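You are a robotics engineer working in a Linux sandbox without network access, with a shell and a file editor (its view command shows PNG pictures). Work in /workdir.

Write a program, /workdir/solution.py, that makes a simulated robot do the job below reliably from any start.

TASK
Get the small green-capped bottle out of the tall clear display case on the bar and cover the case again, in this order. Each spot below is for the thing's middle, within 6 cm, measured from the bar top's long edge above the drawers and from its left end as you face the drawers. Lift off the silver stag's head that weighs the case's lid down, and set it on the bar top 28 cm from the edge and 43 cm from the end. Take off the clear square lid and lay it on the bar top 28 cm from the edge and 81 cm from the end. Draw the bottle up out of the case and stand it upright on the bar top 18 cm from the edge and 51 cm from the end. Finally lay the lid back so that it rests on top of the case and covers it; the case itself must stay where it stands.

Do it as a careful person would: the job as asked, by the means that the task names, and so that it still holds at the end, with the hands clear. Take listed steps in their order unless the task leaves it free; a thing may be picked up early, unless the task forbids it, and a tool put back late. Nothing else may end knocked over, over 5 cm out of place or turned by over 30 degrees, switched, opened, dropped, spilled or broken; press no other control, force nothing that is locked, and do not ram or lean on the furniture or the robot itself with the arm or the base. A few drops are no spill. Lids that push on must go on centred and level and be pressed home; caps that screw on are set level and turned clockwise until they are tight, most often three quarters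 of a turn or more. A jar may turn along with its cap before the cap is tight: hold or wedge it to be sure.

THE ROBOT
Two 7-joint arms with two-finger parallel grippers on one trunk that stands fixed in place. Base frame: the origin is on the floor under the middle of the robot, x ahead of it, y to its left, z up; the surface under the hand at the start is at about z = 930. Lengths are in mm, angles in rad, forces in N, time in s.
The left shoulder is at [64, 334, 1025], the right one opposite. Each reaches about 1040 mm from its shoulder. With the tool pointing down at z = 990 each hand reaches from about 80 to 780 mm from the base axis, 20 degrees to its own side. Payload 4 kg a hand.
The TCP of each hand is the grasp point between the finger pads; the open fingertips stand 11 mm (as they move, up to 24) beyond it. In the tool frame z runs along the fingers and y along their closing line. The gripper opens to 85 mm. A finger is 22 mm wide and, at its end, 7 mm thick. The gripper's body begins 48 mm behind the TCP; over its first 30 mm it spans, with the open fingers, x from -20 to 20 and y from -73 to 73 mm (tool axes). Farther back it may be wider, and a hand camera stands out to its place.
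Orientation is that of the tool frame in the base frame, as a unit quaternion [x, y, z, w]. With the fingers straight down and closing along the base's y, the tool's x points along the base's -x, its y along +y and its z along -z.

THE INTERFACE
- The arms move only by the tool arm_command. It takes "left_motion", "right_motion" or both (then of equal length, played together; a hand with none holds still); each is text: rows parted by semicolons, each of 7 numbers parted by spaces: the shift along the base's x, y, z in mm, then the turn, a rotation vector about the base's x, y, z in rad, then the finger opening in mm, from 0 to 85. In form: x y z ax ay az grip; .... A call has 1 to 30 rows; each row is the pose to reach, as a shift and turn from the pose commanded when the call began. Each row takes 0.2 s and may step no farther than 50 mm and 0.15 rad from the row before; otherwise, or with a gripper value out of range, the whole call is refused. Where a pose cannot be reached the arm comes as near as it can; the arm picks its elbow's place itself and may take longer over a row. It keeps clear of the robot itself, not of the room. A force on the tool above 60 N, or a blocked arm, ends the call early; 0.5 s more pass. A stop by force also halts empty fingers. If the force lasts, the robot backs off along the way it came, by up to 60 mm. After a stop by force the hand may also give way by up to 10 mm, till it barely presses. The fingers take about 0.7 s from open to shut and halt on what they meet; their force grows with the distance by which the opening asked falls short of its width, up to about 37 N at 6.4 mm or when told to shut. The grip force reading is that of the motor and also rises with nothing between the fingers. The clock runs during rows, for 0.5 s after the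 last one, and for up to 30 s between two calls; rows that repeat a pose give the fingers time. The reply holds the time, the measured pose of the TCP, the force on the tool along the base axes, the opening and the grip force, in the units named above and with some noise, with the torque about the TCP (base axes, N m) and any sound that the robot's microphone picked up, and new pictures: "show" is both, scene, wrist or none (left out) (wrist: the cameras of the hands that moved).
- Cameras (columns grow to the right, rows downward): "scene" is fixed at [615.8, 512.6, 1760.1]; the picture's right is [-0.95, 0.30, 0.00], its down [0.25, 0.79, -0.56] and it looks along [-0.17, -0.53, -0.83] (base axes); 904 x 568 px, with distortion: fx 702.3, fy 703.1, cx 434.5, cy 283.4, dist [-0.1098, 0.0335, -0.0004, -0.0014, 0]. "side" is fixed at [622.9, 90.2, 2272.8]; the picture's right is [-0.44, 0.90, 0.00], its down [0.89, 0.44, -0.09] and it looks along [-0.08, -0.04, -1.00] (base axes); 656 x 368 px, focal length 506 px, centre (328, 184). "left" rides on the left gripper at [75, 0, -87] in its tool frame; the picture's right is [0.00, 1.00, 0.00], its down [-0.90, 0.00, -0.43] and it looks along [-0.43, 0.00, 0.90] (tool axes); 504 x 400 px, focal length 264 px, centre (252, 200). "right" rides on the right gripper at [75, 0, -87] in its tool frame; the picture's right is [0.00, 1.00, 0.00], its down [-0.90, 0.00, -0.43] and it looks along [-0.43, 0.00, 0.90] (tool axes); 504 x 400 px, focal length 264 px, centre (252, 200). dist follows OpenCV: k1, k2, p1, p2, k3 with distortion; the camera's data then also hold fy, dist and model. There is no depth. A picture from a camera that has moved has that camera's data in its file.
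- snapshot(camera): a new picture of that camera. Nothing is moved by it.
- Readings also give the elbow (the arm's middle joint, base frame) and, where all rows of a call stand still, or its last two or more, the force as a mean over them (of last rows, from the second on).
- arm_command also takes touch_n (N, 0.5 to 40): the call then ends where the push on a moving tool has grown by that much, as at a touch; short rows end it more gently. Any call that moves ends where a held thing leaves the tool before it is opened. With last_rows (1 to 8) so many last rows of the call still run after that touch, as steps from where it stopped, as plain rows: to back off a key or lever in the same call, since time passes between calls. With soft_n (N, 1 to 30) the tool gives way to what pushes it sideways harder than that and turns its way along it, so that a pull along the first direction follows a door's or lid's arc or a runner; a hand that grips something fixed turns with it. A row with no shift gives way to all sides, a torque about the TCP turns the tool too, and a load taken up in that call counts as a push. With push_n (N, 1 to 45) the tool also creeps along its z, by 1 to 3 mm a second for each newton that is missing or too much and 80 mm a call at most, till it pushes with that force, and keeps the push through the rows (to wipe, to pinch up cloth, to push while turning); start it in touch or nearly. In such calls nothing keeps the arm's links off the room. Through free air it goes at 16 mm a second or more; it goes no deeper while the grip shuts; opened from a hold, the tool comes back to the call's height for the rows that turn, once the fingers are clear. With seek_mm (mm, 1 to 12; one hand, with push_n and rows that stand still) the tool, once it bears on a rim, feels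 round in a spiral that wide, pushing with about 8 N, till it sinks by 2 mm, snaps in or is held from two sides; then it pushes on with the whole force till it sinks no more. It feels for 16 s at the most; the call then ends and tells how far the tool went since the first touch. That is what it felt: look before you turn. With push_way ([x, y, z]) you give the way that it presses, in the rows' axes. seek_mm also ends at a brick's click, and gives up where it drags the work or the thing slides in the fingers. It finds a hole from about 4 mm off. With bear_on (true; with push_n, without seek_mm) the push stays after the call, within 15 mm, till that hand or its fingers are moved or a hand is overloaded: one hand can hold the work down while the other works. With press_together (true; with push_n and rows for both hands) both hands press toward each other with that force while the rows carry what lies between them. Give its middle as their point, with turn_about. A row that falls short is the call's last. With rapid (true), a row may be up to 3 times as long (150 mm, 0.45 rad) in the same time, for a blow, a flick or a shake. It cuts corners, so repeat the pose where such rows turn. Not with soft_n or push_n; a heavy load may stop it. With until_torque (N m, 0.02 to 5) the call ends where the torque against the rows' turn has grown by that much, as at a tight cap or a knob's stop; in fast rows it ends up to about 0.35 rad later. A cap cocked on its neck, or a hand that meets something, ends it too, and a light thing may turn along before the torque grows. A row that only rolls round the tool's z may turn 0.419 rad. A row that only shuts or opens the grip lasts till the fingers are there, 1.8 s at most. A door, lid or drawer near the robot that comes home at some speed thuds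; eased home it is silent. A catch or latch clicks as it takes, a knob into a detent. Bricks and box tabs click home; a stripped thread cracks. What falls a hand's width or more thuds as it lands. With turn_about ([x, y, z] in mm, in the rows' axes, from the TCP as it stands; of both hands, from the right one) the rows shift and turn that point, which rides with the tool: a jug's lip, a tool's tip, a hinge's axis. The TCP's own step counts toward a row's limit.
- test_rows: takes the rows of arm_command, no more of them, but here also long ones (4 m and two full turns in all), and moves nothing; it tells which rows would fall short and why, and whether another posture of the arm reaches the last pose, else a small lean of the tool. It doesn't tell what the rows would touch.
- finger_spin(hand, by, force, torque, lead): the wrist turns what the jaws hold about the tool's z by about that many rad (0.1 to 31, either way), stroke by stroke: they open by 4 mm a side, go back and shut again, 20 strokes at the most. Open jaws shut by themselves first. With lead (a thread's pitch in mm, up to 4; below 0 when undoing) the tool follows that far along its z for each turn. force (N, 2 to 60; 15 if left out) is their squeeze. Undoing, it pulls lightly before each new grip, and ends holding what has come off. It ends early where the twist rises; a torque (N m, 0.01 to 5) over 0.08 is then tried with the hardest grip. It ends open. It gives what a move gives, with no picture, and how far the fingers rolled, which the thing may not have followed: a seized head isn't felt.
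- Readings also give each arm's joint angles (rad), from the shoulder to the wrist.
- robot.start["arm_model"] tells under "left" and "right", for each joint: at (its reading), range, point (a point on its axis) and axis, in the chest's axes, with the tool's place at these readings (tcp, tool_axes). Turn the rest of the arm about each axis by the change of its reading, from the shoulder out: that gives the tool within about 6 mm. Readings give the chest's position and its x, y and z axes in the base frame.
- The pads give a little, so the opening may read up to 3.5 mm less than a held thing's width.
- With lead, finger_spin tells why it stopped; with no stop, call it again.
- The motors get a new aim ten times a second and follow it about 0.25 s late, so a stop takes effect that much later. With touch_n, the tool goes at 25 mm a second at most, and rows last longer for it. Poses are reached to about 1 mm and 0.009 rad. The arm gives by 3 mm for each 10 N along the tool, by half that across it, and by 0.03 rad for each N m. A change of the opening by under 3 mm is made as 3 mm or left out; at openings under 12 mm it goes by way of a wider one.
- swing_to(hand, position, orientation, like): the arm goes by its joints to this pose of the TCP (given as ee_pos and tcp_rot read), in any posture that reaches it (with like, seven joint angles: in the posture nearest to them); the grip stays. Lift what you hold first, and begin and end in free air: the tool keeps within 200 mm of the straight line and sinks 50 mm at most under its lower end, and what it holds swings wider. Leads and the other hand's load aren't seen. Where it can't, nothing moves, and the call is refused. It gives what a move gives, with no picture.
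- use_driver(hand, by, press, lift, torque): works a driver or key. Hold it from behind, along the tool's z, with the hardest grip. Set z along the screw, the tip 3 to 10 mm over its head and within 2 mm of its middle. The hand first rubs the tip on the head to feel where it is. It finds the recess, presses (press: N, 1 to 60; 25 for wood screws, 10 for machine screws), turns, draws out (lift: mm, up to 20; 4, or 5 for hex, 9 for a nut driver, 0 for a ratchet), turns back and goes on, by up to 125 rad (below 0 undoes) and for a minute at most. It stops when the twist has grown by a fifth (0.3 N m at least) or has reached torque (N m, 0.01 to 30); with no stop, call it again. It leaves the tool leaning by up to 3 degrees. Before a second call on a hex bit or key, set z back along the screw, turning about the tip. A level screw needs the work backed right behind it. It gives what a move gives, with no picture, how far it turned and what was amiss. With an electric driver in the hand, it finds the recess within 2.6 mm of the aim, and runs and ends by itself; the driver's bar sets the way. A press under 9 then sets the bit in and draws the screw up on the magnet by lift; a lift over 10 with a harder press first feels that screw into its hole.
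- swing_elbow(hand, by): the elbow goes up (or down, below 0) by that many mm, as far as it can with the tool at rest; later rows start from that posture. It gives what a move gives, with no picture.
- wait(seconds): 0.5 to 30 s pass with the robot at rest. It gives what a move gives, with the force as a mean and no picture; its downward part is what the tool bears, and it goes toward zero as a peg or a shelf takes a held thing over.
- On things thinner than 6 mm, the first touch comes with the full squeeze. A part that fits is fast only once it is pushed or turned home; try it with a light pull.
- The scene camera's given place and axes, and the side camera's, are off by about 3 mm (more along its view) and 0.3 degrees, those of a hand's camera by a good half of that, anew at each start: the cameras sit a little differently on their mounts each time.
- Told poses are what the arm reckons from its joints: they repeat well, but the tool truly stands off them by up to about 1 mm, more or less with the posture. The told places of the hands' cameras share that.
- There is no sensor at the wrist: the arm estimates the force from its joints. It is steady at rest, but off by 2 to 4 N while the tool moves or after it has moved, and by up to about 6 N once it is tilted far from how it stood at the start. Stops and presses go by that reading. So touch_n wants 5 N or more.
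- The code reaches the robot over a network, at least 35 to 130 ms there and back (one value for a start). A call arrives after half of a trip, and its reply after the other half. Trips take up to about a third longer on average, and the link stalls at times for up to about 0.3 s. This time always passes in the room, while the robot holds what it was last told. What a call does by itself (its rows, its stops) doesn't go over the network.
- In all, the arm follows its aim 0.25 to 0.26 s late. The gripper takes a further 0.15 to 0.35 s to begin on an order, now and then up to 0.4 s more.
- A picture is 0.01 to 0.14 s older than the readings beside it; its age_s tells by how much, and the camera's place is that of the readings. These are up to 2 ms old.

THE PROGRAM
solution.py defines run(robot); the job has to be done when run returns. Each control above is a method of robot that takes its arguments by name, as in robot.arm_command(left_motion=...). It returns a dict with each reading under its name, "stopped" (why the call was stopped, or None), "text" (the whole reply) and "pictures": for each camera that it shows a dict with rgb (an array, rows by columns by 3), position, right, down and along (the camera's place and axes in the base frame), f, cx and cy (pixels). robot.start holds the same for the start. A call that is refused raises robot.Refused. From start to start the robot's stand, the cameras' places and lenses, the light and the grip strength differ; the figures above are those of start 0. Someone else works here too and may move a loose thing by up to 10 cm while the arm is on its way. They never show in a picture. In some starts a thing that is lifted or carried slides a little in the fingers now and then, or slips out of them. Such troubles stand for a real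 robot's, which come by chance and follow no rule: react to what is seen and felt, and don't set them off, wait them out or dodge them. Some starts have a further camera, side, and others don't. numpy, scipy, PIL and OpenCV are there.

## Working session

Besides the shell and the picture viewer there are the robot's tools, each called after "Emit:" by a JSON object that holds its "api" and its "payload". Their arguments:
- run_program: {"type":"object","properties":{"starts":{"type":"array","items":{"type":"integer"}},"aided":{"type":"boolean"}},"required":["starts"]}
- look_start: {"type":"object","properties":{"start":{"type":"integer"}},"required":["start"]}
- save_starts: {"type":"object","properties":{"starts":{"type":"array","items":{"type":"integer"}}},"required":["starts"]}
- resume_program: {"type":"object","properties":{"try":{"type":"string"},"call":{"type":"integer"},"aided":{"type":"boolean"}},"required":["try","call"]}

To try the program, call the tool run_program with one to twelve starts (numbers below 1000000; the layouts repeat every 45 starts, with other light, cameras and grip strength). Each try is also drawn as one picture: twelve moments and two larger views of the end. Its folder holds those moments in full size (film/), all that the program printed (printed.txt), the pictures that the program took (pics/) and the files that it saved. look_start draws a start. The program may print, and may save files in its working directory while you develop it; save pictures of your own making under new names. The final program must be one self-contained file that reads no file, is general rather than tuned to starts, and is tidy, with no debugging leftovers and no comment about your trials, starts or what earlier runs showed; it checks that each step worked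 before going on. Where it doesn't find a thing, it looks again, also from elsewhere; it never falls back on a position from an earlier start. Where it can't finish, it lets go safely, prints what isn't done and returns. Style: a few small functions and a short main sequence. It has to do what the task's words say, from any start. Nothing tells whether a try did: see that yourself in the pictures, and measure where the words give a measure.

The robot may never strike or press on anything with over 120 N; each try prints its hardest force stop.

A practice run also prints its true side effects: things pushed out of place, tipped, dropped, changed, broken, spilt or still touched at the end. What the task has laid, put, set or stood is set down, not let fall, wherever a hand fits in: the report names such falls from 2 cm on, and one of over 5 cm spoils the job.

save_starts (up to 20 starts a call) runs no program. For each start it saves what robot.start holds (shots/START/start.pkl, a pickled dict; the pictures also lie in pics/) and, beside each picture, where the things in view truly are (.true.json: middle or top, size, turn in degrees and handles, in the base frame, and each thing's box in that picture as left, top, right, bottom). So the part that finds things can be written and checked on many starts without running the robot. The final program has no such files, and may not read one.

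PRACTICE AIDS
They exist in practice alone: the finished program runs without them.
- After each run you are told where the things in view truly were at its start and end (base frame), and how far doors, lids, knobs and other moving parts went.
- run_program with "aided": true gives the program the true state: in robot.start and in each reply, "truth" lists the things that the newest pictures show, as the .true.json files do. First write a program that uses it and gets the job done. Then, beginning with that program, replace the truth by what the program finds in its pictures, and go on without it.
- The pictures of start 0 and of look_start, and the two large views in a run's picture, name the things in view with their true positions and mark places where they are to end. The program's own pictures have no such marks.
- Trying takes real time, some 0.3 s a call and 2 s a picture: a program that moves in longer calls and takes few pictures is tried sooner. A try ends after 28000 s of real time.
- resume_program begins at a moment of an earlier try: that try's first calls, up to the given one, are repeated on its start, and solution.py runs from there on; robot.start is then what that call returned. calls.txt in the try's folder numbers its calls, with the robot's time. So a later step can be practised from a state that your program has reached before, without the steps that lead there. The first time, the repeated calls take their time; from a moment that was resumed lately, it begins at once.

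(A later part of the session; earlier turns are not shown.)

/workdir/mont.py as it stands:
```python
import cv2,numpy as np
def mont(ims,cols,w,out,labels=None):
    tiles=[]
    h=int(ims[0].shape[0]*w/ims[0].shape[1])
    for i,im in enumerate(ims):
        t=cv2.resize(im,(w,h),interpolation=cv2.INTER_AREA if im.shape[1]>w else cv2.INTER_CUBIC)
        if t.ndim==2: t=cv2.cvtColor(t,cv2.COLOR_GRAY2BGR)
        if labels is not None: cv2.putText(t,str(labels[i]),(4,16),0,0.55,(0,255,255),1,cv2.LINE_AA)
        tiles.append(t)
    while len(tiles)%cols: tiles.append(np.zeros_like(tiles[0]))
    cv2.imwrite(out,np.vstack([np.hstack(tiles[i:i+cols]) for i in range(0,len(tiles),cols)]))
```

View /workdir/v/a.png

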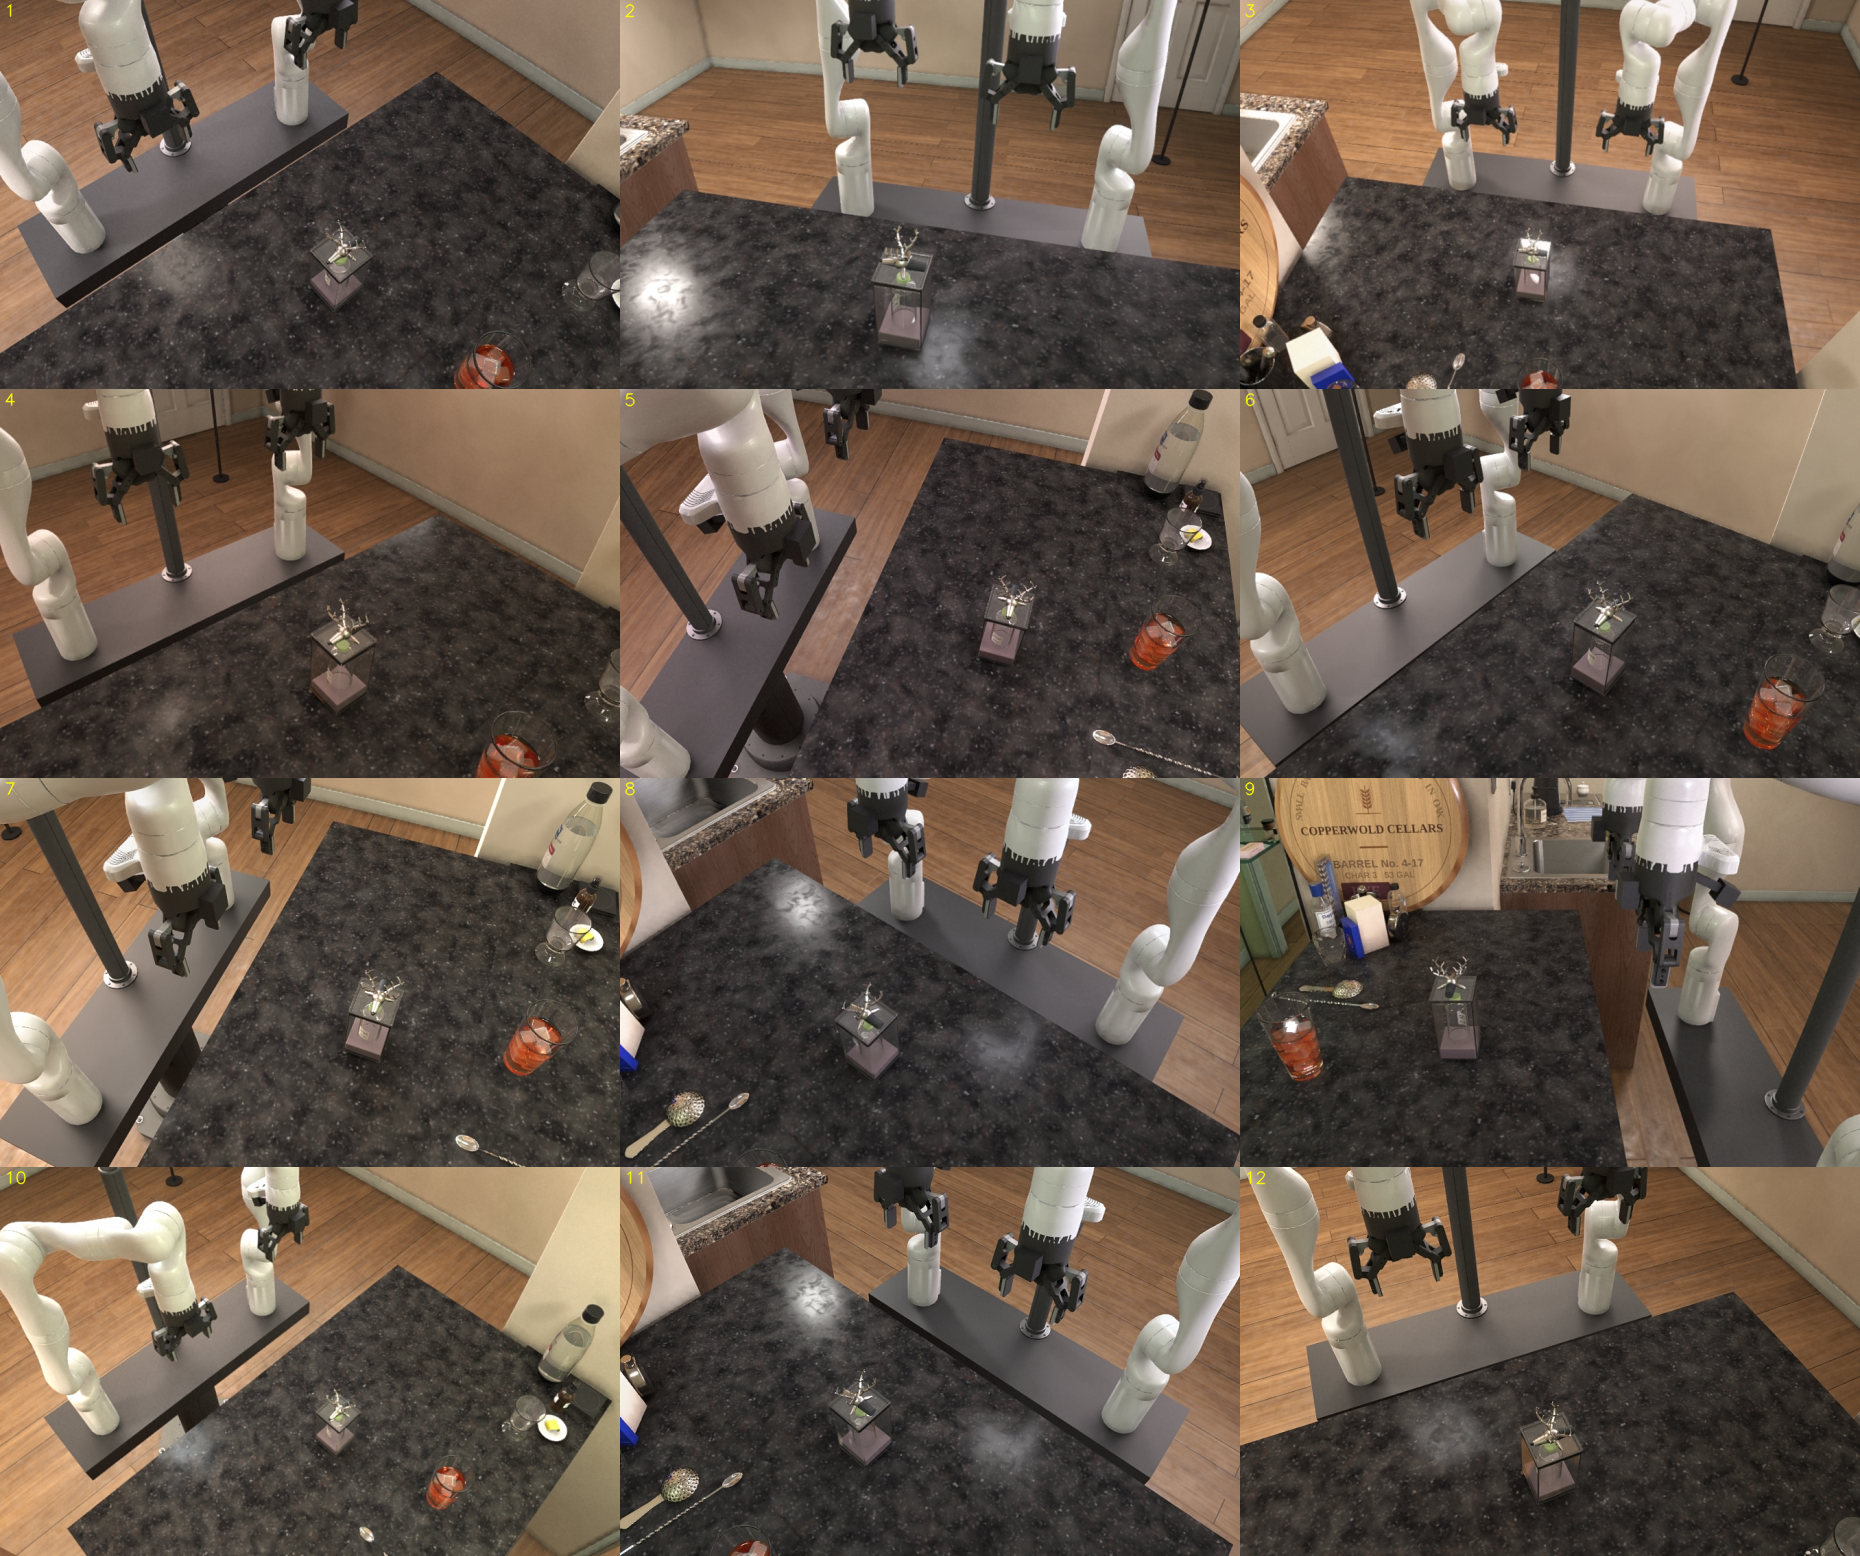

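```bash
cd /workdir; cat > summ.py <<'E'
import json,glob,pickle,os,sys
from collections import defaultdict
g=defaultdict(list)
for s in sorted(int(d) for d in os.listdir('shots')):
    st=pickle.load(open(f'shots/{s}/start.pkl','rb'))
    th={}
    for f in glob.glob(f'shots/{s}/pics/*.true.json'):
        for t in json.load(open(f))['things']: th[t['name']]=t
    key=str([(n,t.get('centre',t.get('top')),t['yaw']) for n,t in sorted(th.items())])+str(list(st['pictures']))+str(st['chest position'][2]//3)
    g[key].append(s)
for k,v in g.items(): print(v,k)
E
python3 summ.py; python3 -c "
from mont import *
import json
ims=[];S=[2,4,5,6,7,8,9,11,12,17,19,22]
for s in S:
    im=cv2.imread(f'shots/{s}/pics/000_scene.png')
    b=[t for t in json.load(open(f'shots/{s}/pics/000_scene.true.json'))['things'] if t['name']=='display case lid'][0]['box']
    cx,cy=(b[0]+b[2])//2,(b[1]+b[3])//2
    ims.append(im[cy-80:cy+130,cx-75:cx+75])
mont(ims,6,300,'v/a.png',S)
"
```

```text
[0, 5, 10, 15, 20, 25, 30, 45, 1000, 31415, 50005] [('bar top', [748.0, 50.0, 930.0], -90.0), ('clear display case', [650.0, 50.0, 1000.0], 0.0), ('display case lid', [650.0, 50.0, 1070.0], 0.0), ('stag head pourer', [652.0, 49.0, 1099.0], 0.0)]['scene', 'right', 'left', 'side']341.0
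[1, 6, 11, 16, 21, 26, 31, 35, 46, 2001, 123456] [('bar top', [697.0, 0.0, 930.0], -90.0), ('clear display case', [600.0, 0.0, 1000.0], 0.0), ('display case lid', [600.0, 0.0, 1070.0], 0.0), ('stag head pourer', [602.0, -1.0, 1099.0], 0.0)]['scene', 'right', 'left', 'side']341.0
[2, 7, 12, 17, 22, 27, 32, 36, 39, 47, 3002] [('bar top', [697.0, -50.0, 930.0], -90.0), ('clear display case', [600.0, -50.0, 1000.0], 0.0), ('display case lid', [600.0, -50.0, 1070.0], 0.0), ('stag head pourer', [602.0, -51.0, 1099.0], 0.0)]['scene', 'right', 'left', 'side']341.0
[3, 8, 13, 18, 23, 28, 33, 37, 40, 42, 48, 777777] [('bar top', [647.0, 0.0, 930.0], -90.0), ('clear display case', [550.0, 0.0, 1000.0], 0.0), ('display case lid', [550.0, 0.0, 1070.0], 0.0), ('stag head pourer', [552.0, -1.0, 1099.0], 0.0)]['scene', 'right', 'left', 'side']341.0
[4, 9, 14, 19, 24, 29, 34, 38, 41, 43, 44, 49, 4003, 5004, 999999] [('bar top', [747.0, 0.0, 930.0], -90.0), ('clear display case', [650.0, 0.0, 1000.0], 0.0), ('display case lid', [650.0, 0.0, 1070.0], 0.0), ('stag head pourer', [652.0, -1.0, 1099.0], 0.0)]['scene', 'right', 'left', 'side']341.0
```

View /workdir/v/a.png

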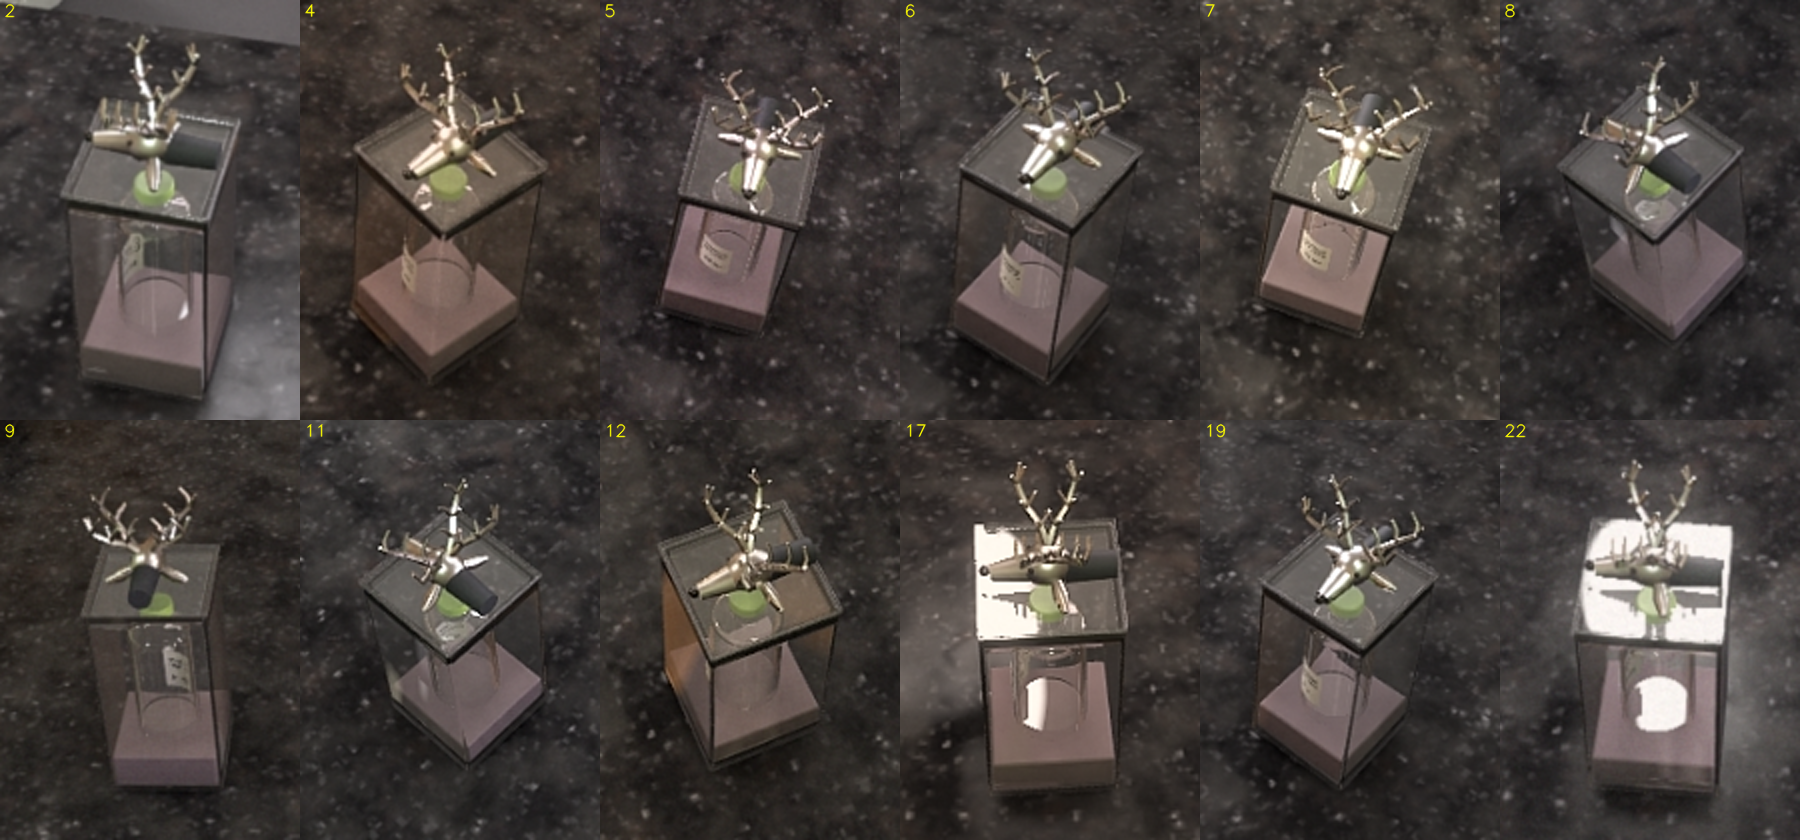

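```bash
cd /workdir; mkdir -p dev; cat > dev/lib.py <<'E'
import numpy as np, pickle
from scipy.spatial.transform import Rotation as Rot
DOWN = np.diag([-1.0, 1.0, -1.0])
def tool(yaw=0.0, pitch=0.0):
    return Rot.from_euler('z', yaw).as_matrix() @ Rot.from_euler('y', -pitch).as_matrix() @ DOWN
class Hand:
    def __init__(s, robot, name):
        s.robot, s.name, s.last, s.grip = robot, name, robot.start, 85.0
        s.grip = min(85.0, robot.start[name+'_grip_width'])
    def rd(s, k): return np.array(s.last[s.name + '_' + k])
    @property
    def pos(s): return s.rd('ee_pos')
    @property
    def rot(s): return Rot.from_quat(s.rd('tcp_rot')).as_matrix()
    def rows(s, pos, rot, step, turn=0.14):
        d = np.asarray(pos, float) - s.pos
        w = np.zeros(3) if rot is None else Rot.from_matrix(rot @ s.rot.T).as_rotvec()
        n = int(max(1, np.ceil(np.linalg.norm(d) / step), np.ceil(np.linalg.norm(w) / turn)))
        return [np.r_[d, w] * (i + 1) / n for i in range(n)]
    def send(s, rows, **kw):
        txt = '; '.join(' '.join('%.4f' % v for v in np.r_[r, s.grip]) for r in rows)
        s.last = s.robot.arm_command(**{s.name + '_motion': txt}, **kw)
        return s.last
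    def move(s, pos, rot=None, grip=None, step=40, hold=0, **kw):
        if grip is not None: s.grip = grip
        while True:
            rows = s.rows(pos, rot, step)
            if len(rows) + hold <= 30: break
            r = s.send(rows[:25], **kw)
            if r['stopped']: return r
        r = s.send(rows + [rows[-1]] * hold, **kw)
        s.log('move')
        return r
    def by(s, d, **kw): return s.move(s.pos + d, **kw)
    def fingers(s, g, n=4):
        s.grip = g
        s.send([np.zeros(6)] * n); s.log('grip %.1f' % g)
    def log(s, t):
        print('%-10s %s t=%.1f pos %s f %s tq %s w %.1f gf %.1f stop=%s' % (t, s.name, s.last['time'], s.pos, s.rd('ft_force'), s.rd('wrist_torque'), s.rd('grip_width'), s.rd('grip_force'), s.last['stopped']), [l for l in s.last['text'].split('\n') if 'sound' in l.lower() or 'heard' in l.lower()])
    def snap(s, cam=None):
        r = s.robot.snapshot(camera=cam or s.name)
        s.lastsnap = r
        return r['pictures'][cam or s.name]
    def look(s, at, dist, yaw, pitch, **kw):
        R = tool(yaw, pitch)
        along = R @ np.array([-0.43, 0, 0.9027])
        s.move(np.asarray(at) - dist * along - R @ np.array([75, 0, -87.0]), R, **kw)
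        return s.snap()
def truth(r, name):
    for t in r['truth']:
        if t['name'] == name: return t
E
cat > dev/t1.py <<'E'
def run(robot):
    print(robot.start['truth'])
    L=Hand(robot,'left'); Rr=Hand(robot,'right')
    c=np.array(truth(robot.start,'display case lid')['centre'])
    Rr.move([330,-330,1250])
    L.move([c[0]-150,c[1],1260],tool())
    L.look(c+[0,0,10],200,0,0)
    print(L.lastsnap['text']); print(L.lastsnap.keys())
    L.look(c+[0,0,10],200,0,-0.44)
    L.look(c+[0,0,10],200,0,0.4)
    L.look(c+[0,0,5],190,0,0.8)
    L.look(c+[0,0,0],190,0,1.1)
    L.look(c+[0,0,10],250,0,0.4)
    L.look(c+[0,0,10],220,-0.8,0.4)
    L.look(c+[0,0,10],200,-1.57,0.4)
    L.look(c+[0,0,0],190,-1.57,1.1)
    L.look(c+[0,0,10],220,-1.57,0.0)
    L.look(c+[0,0,10],200,-1.57,-0.44)
    print(L.last['text'])
E
cat dev/lib.py dev/t1.py > solution.py
```

```text
(no output)
```

Emit:
{"api": "run_program", "payload": {"starts": [1], "aided": true}}

```text
start 1: the program ran to its end; ended at 20 s after 24 calls; force stops 0; side effects: none; picture: runs/004_start1/film.png
truly, at the start (base frame, mm): stag head pourer middle [602.0, -1.0, 1099.0], turned 0.0 degrees; bar top top [697.0, 0.0, 930.0], turned -90.0 degrees; display case lid middle [600.0, 0.0, 1070.0], turned 0.0 degrees; clear display case middle [600.0, 0.0, 1000.0], turned 0.0 degrees
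truly, at the end (base frame, mm): stag head pourer middle [602.0, -1.0, 1099.0], turned 0.0 degrees; bar top top [697.0, 0.0, 930.0], turned -90.0 degrees; display case lid middle [600.0, 0.0, 1070.0], turned 0.0 degrees; clear display case middle [600.0, 0.0, 1000.0], turned 0.0 degrees; ice cube middle [861.0, 53.0, 1020.0], turned -155.0 degrees; ice cube middle [881.0, 62.0, 1035.0], turned -52.0 degrees; ice cube middle [890.0, 43.0, 1019.0], turned -63.0 degrees; mixing glass middle [881.0, 63.0, 1005.0], turned -90.0 degrees
truly, parts that move: top left bar cupboard drawer slides from 0 (shut) to 455 (open) mm: 0 at the start, 0 to 0 on the way, 0 at the end; right bar cupboard drawer slides from 0 (shut) to 455 (open) mm: 0 at the start, 0 to 0 on the way, 0 at the end
  0.  ] w 85.1 gf 0.1 stop=None []
move       left t=3.8 pos [ 415.8   50.6 1245.7] f [-1.4  1.7  1. ] tq [-0.29 -0.08  0.1 ] w 85.1 gf 0.2 stop=None []
move       left t=4.9 pos [ 458.3   39.2 1228.1] f [-2.2  0.8  2.1] tq [-0.18 -0.17  0.04] w 85.1 gf 0.0 stop=None []
taken
dict_keys(['stopped', 'text', 'taken', 'truth', 'pictures'])
move       left t=5.8 pos [ 460.9   39.1 1225.8] f [-1.8  1.2  2.2] tq [-0.31 -0.14  0.11] w 85.1 gf 0.0 stop=None []
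move       left t=7.3 pos [ 5.5270e+02 -6.0000e-01  1.1625e+03] f [-1.5  1.5  1.8] tq [-0.11 -0.11 -0.06] w 85.1 gf 0.0 stop=None []
move       left t=8.8 pos [5.3560e+02 1.0000e+00 1.1291e+03] f [-1.2  4.8  0.9] tq [-0.25 -0.1  -0.75] w 85.1 gf 0.0 stop=None []
move       left t=10.2 pos [ 5.2140e+02 -1.0000e-01  1.1026e+03] f [0.9 3.1 1.8] tq [-0.05  0.16 -0.61] w 85.1 gf 0.0 stop=None []
move       left t=12.4 pos [ 5.1610e+02 -3.0000e-01  1.1949e+03] f [-0.2  1.6  2.4] tq [-0.17  0.01 -0.18] w 85.1 gf 0.0 stop=None []
move       left t=15.0 pos [ 557.8   44.7 1175.4] f [-2.1  2.1  1.1] tq [-0.3  -0.31 -0.11] w 85.1 gf 0.0 stop=None []
move       left t=17.1 pos [ 571.2   44.8 1169.1] f [-2.   3.2  2.1] tq [-0.32 -0.2  -0.06] w 85.1 gf 0.0 stop=None []
move       left t=18.1 pos [ 572.6   47.6 1163. ] f [-0.9  3.8  0. ] tq [-0.47 -0.21 -0.15] w 85.1 gf 0.1 stop=None []
move       left t=19.0 pos [ 570.8   47.4 1162.7] f [-0.7  3.7  0.2] tq [-0.3  -0.1  -0.09] w 85.1 gf 0.0 stop=None []
move       left t=19.8 pos [ 570.2   46.4 1162.7] f [-0.3  4.1  0.1] tq [-0.34 -0.02 -0.14] w 85.1 gf 0.1 stop=None []
time: 19.8
left_ee_pos: [570.2, 46.4, 1162.7]
left_tcp_rot: [0.511, 0.829, -0.126, 0.192]
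left_ft_force: [-0.3, 4.1, 0.1]
left_wrist_torque: [-0.34, -0.02, -0.14]
left_grip_width: 85.1
left_grip_force: 0.1
left_joint angles: [0.012, 1.196, -2.45, 1.059, 1.667, 2.046, 3.053]
left_elbow: [450.0, 341.9, 1183.0]
left hand out of reach, approached as far as the arm can: row 1 (row 1: joint 6, 7 at its end (1 is at the shoulder); short by 10.0 mm and 0.122 rad)
right_ee_pos: [329.9, -330.2, 1249.8]
right_tcp_rot: [0.0, 1.0, 0.0, 0.0]
right_ft_force: [0.9, 0.0, -0.4]
right_wrist_torque: [-0.04, 0.15, 0.07]
right_grip_width: 85.1
right_grip_force: 0.1
right_joint angles: [0.817, -0.099, 0.705, 1.272, 0.07, 1.944, 3.054]
right_elbow: [39.0, -361.9, 1443.8]
left joints allow a turn about the tool's z of: [0.0, -6.109]
chest position: [-0.2, -0.1, 1024.8]
chest axes: [[1.0, 0.0, 0.0], [0.0, 1.0, 0.0], [0.0, 0.0, 1.0]]
```

```bash
cd /workdir; ls runs/*/ runs/*/pics; cat runs/004_start1/calls.txt | cut -c1-200 | head -30; head -c 2500 runs/004_start1/printed.txt; python3 -c "
from mont import *
import glob
fs=sorted(glob.glob('runs/004_start1/pics/*left.png'))[-11:]
mont([cv2.imread(f) for f in fs[:9]],3,630,'v/a.png',[f.split('/')[-1] for f in fs])
"
```

```text
runs/004_start1/:
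calls.txt
film
film.png
pics
printed.txt
solution.py

runs/004_start1/pics:
000_left.json
000_left.png
000_right.json
000_right.png
000_scene.json
000_scene.png
000_side.json
000_side.png
004_left.json
004_left.png
007_left.json
007_left.png
009_left.json
009_left.png
011_left.json
011_left.png
013_left.json
013_left.png
016_left.json
016_left.png
018_left.json
018_left.png
020_left.json
020_left.png
023_left.json
023_left.png
025_left.json
025_left.png
027_left.json
027_left.png
1 2.2 s arm_command
2 3.8 s arm_command
3 4.9 s arm_command
4 5.0 s snapshot
5 5.8 s arm_command
6 5.9 s snapshot
7 7.3 s arm_command
8 7.4 s snapshot
9 8.8 s arm_command
10 8.8 s snapshot
11 10.2 s arm_command
12 10.2 s snapshot
13 12.4 s arm_command
14 12.5 s snapshot
15 15.0 s arm_command
16 15.1 s snapshot
17 17.1 s arm_command
18 17.2 s snapshot
19 18.1 s arm_command
20 18.2 s snapshot
21 19.0 s arm_command
22 19.1 s snapshot
23 19.8 s arm_command
24 19.9 s snapshot
[{'name': 'stag head pourer', 'centre': [602.0, -1.0, 1099.0], 'size': [65.0, 70.0, 55.0], 'yaw': 0.0, 'tilt': 1, 'foot_top_z': [1071.0, 1128.0]}, {'name': 'bar top', 'top': [697.0, 0.0, 930.0], 'size': [1210.0, 745.0], 'yaw': -90.0}, {'name': 'display case lid', 'centre': [600.0, 0.0, 1070.0], 'size': [74.0, 74.0, 6.0], 'yaw': 0.0, 'tilt': 0, 'foot_top_z': [1067.0, 1073.0]}, {'name': 'clear display case', 'centre': [600.0, 0.0, 1000.0], 'size': [72.0, 72.0, 140.0], 'yaw': 0.0, 'tilt': 0, 'foot_top_z': [930.0, 1070.0]}]
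move       right t=2.2 pos [ 330.  -330.2 1249.8] f [0.4 1.9 1.9] tq [-0.36  0.16  0.  ] w 85.1 gf 0.1 stop=None []
move       left t=3.8 pos [ 415.8   50.6 1245.7] f [-1.4  1.7  1. ] tq [-0.29 -0.08  0.1 ] w 85.1 gf 0.2 stop=None []
move       left t=4.9 pos [ 458.3   39.2 1228.1] f [-2.2  0.8  2.1] tq [-0.18 -0.17  0.04] w 85.1 gf 0.0 stop=None []
taken
dict_keys(['stopped', 'text', 'taken', 'truth', 'pictures'])
move       left t=5.8 pos [ 460.9   39.1 1225.8] f [-1.8  1.2  2.2] tq [-0.31 -0.14  0.11] w 85.1 gf 0.0 stop=None []
move       left t=7.3 pos [ 5.5270e+02 -6.0000e-01  1.1625e+03] f [-1.5  1.5  1.8] tq [-0.11 -0.11 -0.06] w 85.1 gf 0.0 stop=None []
move       left t=8.8 pos [5.3560e+02 1.0000e+00 1.1291e+03] f [-1.2  4.8  0.9] tq [-0.25 -0.1  -0.75] w 85.1 gf 0.0 stop=None []
move       left t=10.2 pos [ 5.2140e+02 -1.0000e-01  1.1026e+03] f [0.9 3.1 1.8] tq [-0.05  0.16 -0.61] w 85.1 gf 0.0 stop=None []
move       left t=12.4 pos [ 5.1610e+02 -3.0000e-01  1.1949e+03] f [-0.2  1.6  2.4] tq [-0.17  0.01 -0.18] w 85.1 gf 0.0 stop=None []
move       left t=15.0 pos [ 557.8   44.7 1175.4] f [-2.1  2.1  1.1] tq [-0.3  -0.31 -0.11] w 85.1 gf 0.0 stop=None []
move       left t=17.1 pos [ 571.2   44.8 1169.1] f [-2.   3.2  2.1] tq [-0.32 -0.2  -0.06] w 85.1 gf 0.0 stop=None []
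move       left t=18.1 pos [ 572.6   47.6 1163. ] f [-0.9  3.8  0. ] tq [-0.47 -0.21 -0.15] w 85.1 gf 0.1 stop=None []
move       left t=19.0 pos [ 570.8   47.4 1162.7] f [-0.7  3.7  0.2] tq [-0.3  -0.1  -0.09] w 85.1 gf 0.0 stop=None []
move       left t=19.8 pos [ 570.2   46.4 1162.7] f [-0.3  4.1  0.1] tq [-0.34 -0.02 -0.14] w 85.1 gf 0.1 stop=None []
time: 19.8
left_ee_pos: [570.2, 46.4, 1162.7]
left_tcp_rot: [0.511, 0.829, -0.126, 0.192]
left_ft_force: [-0.3, 4.1, 0.1]
left_wrist_torque: [-0.34, -0.02, -0.14]
left_grip_width: 85.1
left_grip_force: 0.1
left_joint angles: [0.012, 1.196, -2.45, 1.059, 1.667, 2.046, 3.053]
left_elbow: [450.0, 341.9, 1183.0]
left
```

View /workdir/v/a.png

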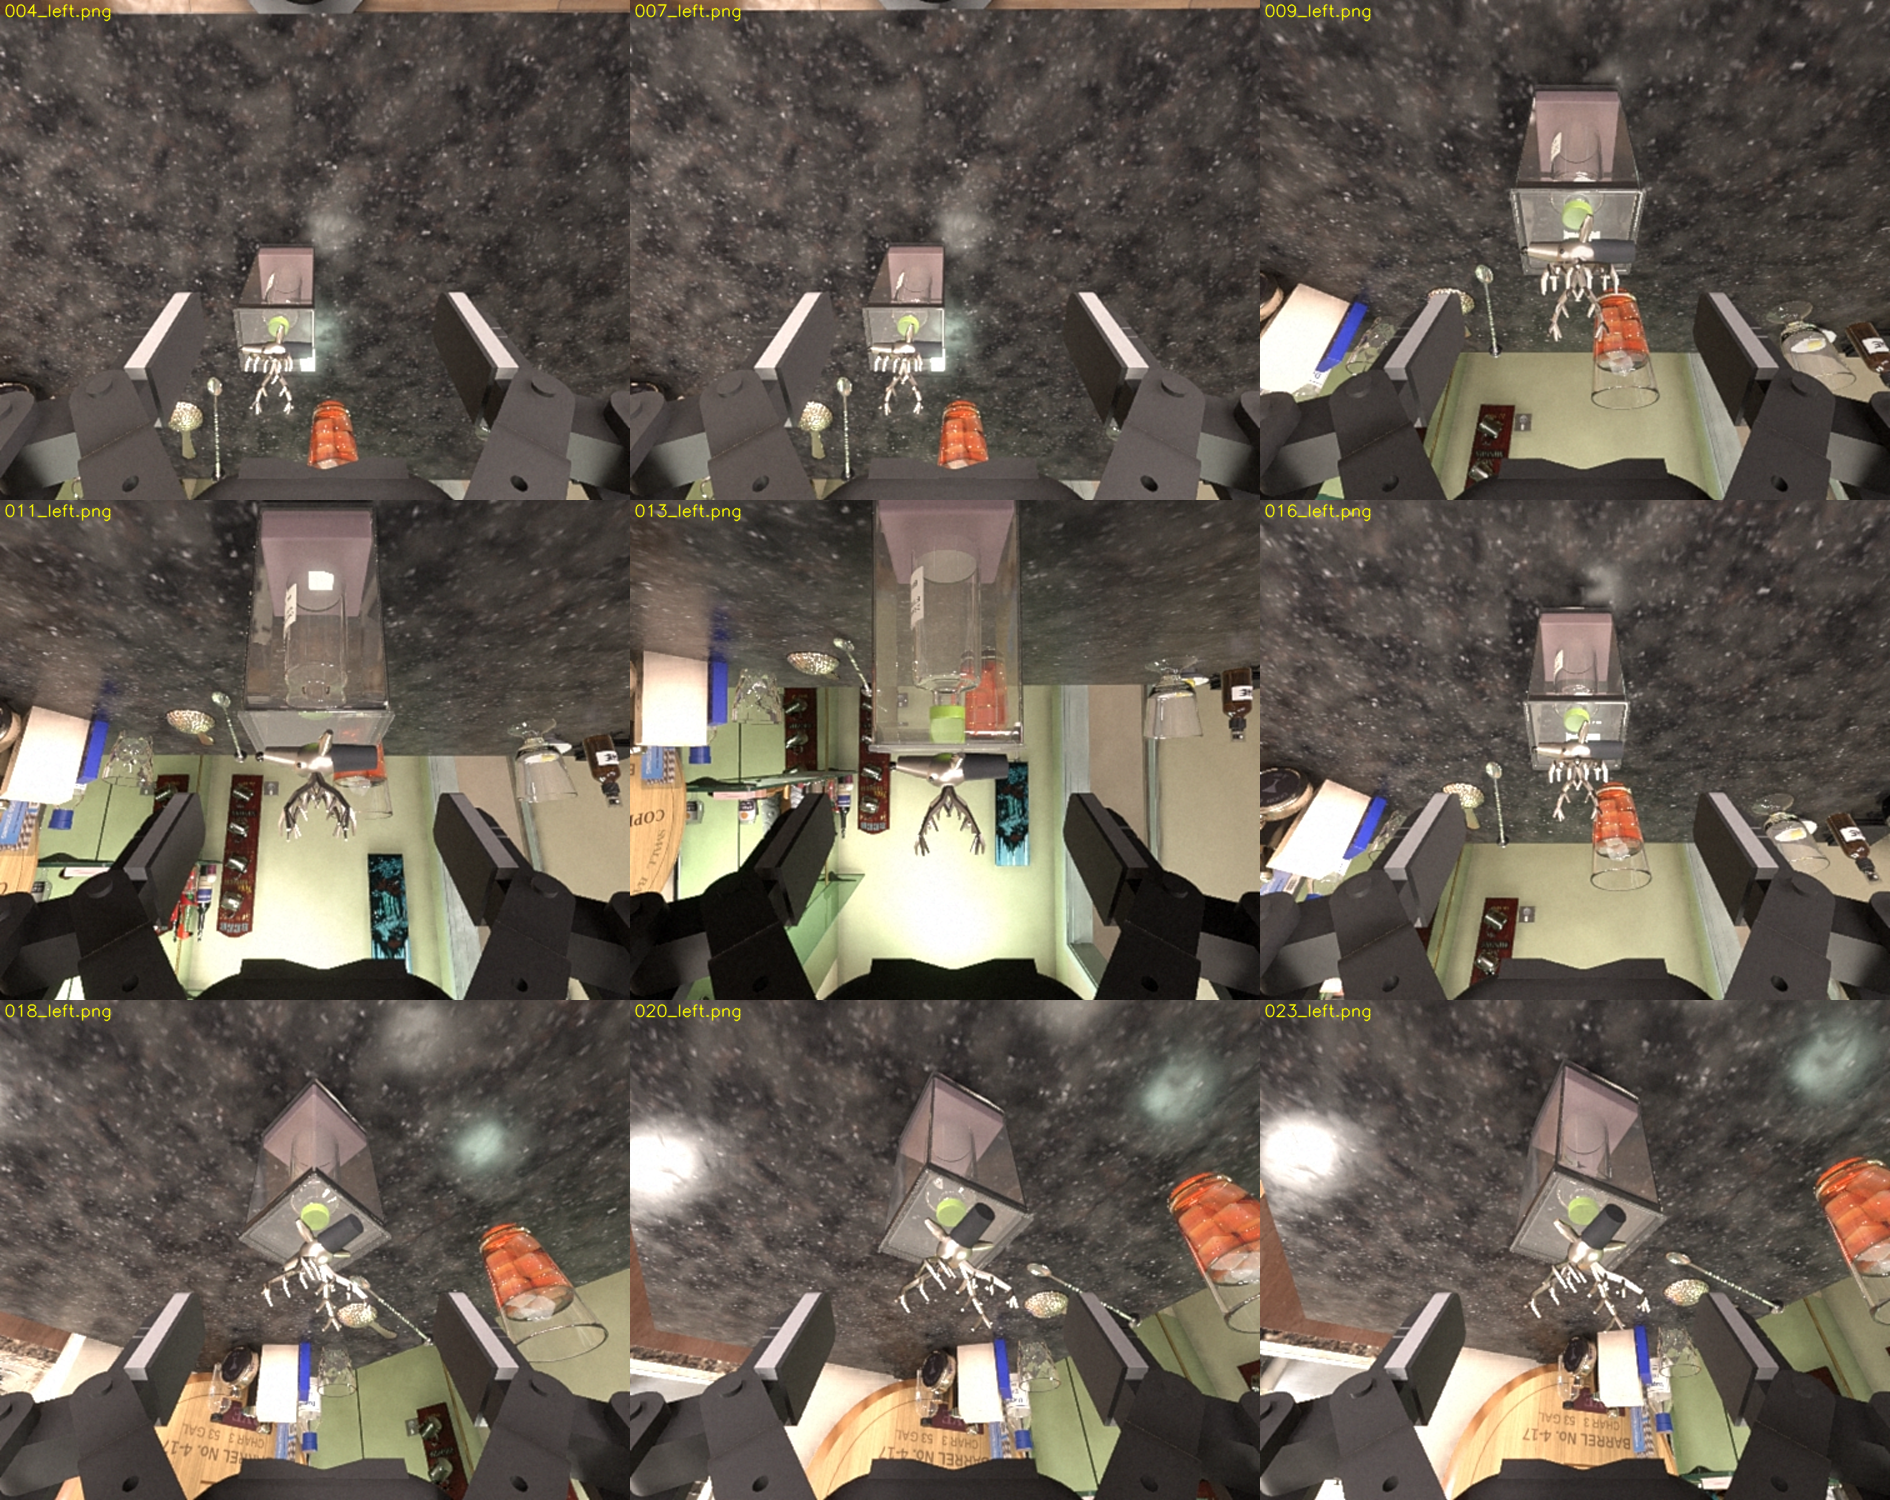

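```bash
cd /workdir; python3 -c "
from mont import *
ims=[]
for n,(x,y) in (('013',(252,195)),('011',(252,190)),('009',(252,190)),('020',(258,185))):
    im=cv2.imread(f'runs/004_start1/pics/{n}_left.png')[y-100:y+100,x-90:x+90][::-1,::-1]
    ims.append(im)
mont(ims,2,900,'v/a.png')
"; cat runs/004_start1/pics/013_left.json
```

```text
{"position": [409.3, 0.3, 1075.0], "right": [-0.0004, 1.0, 0.0062], "down": [0.0296, -0.0062, 0.9996], "along": [0.9996, 0.0005, -0.0296], "f": 264.0, "cx": 252.0, "cy": 200.0, "age_s": 0.073}
```

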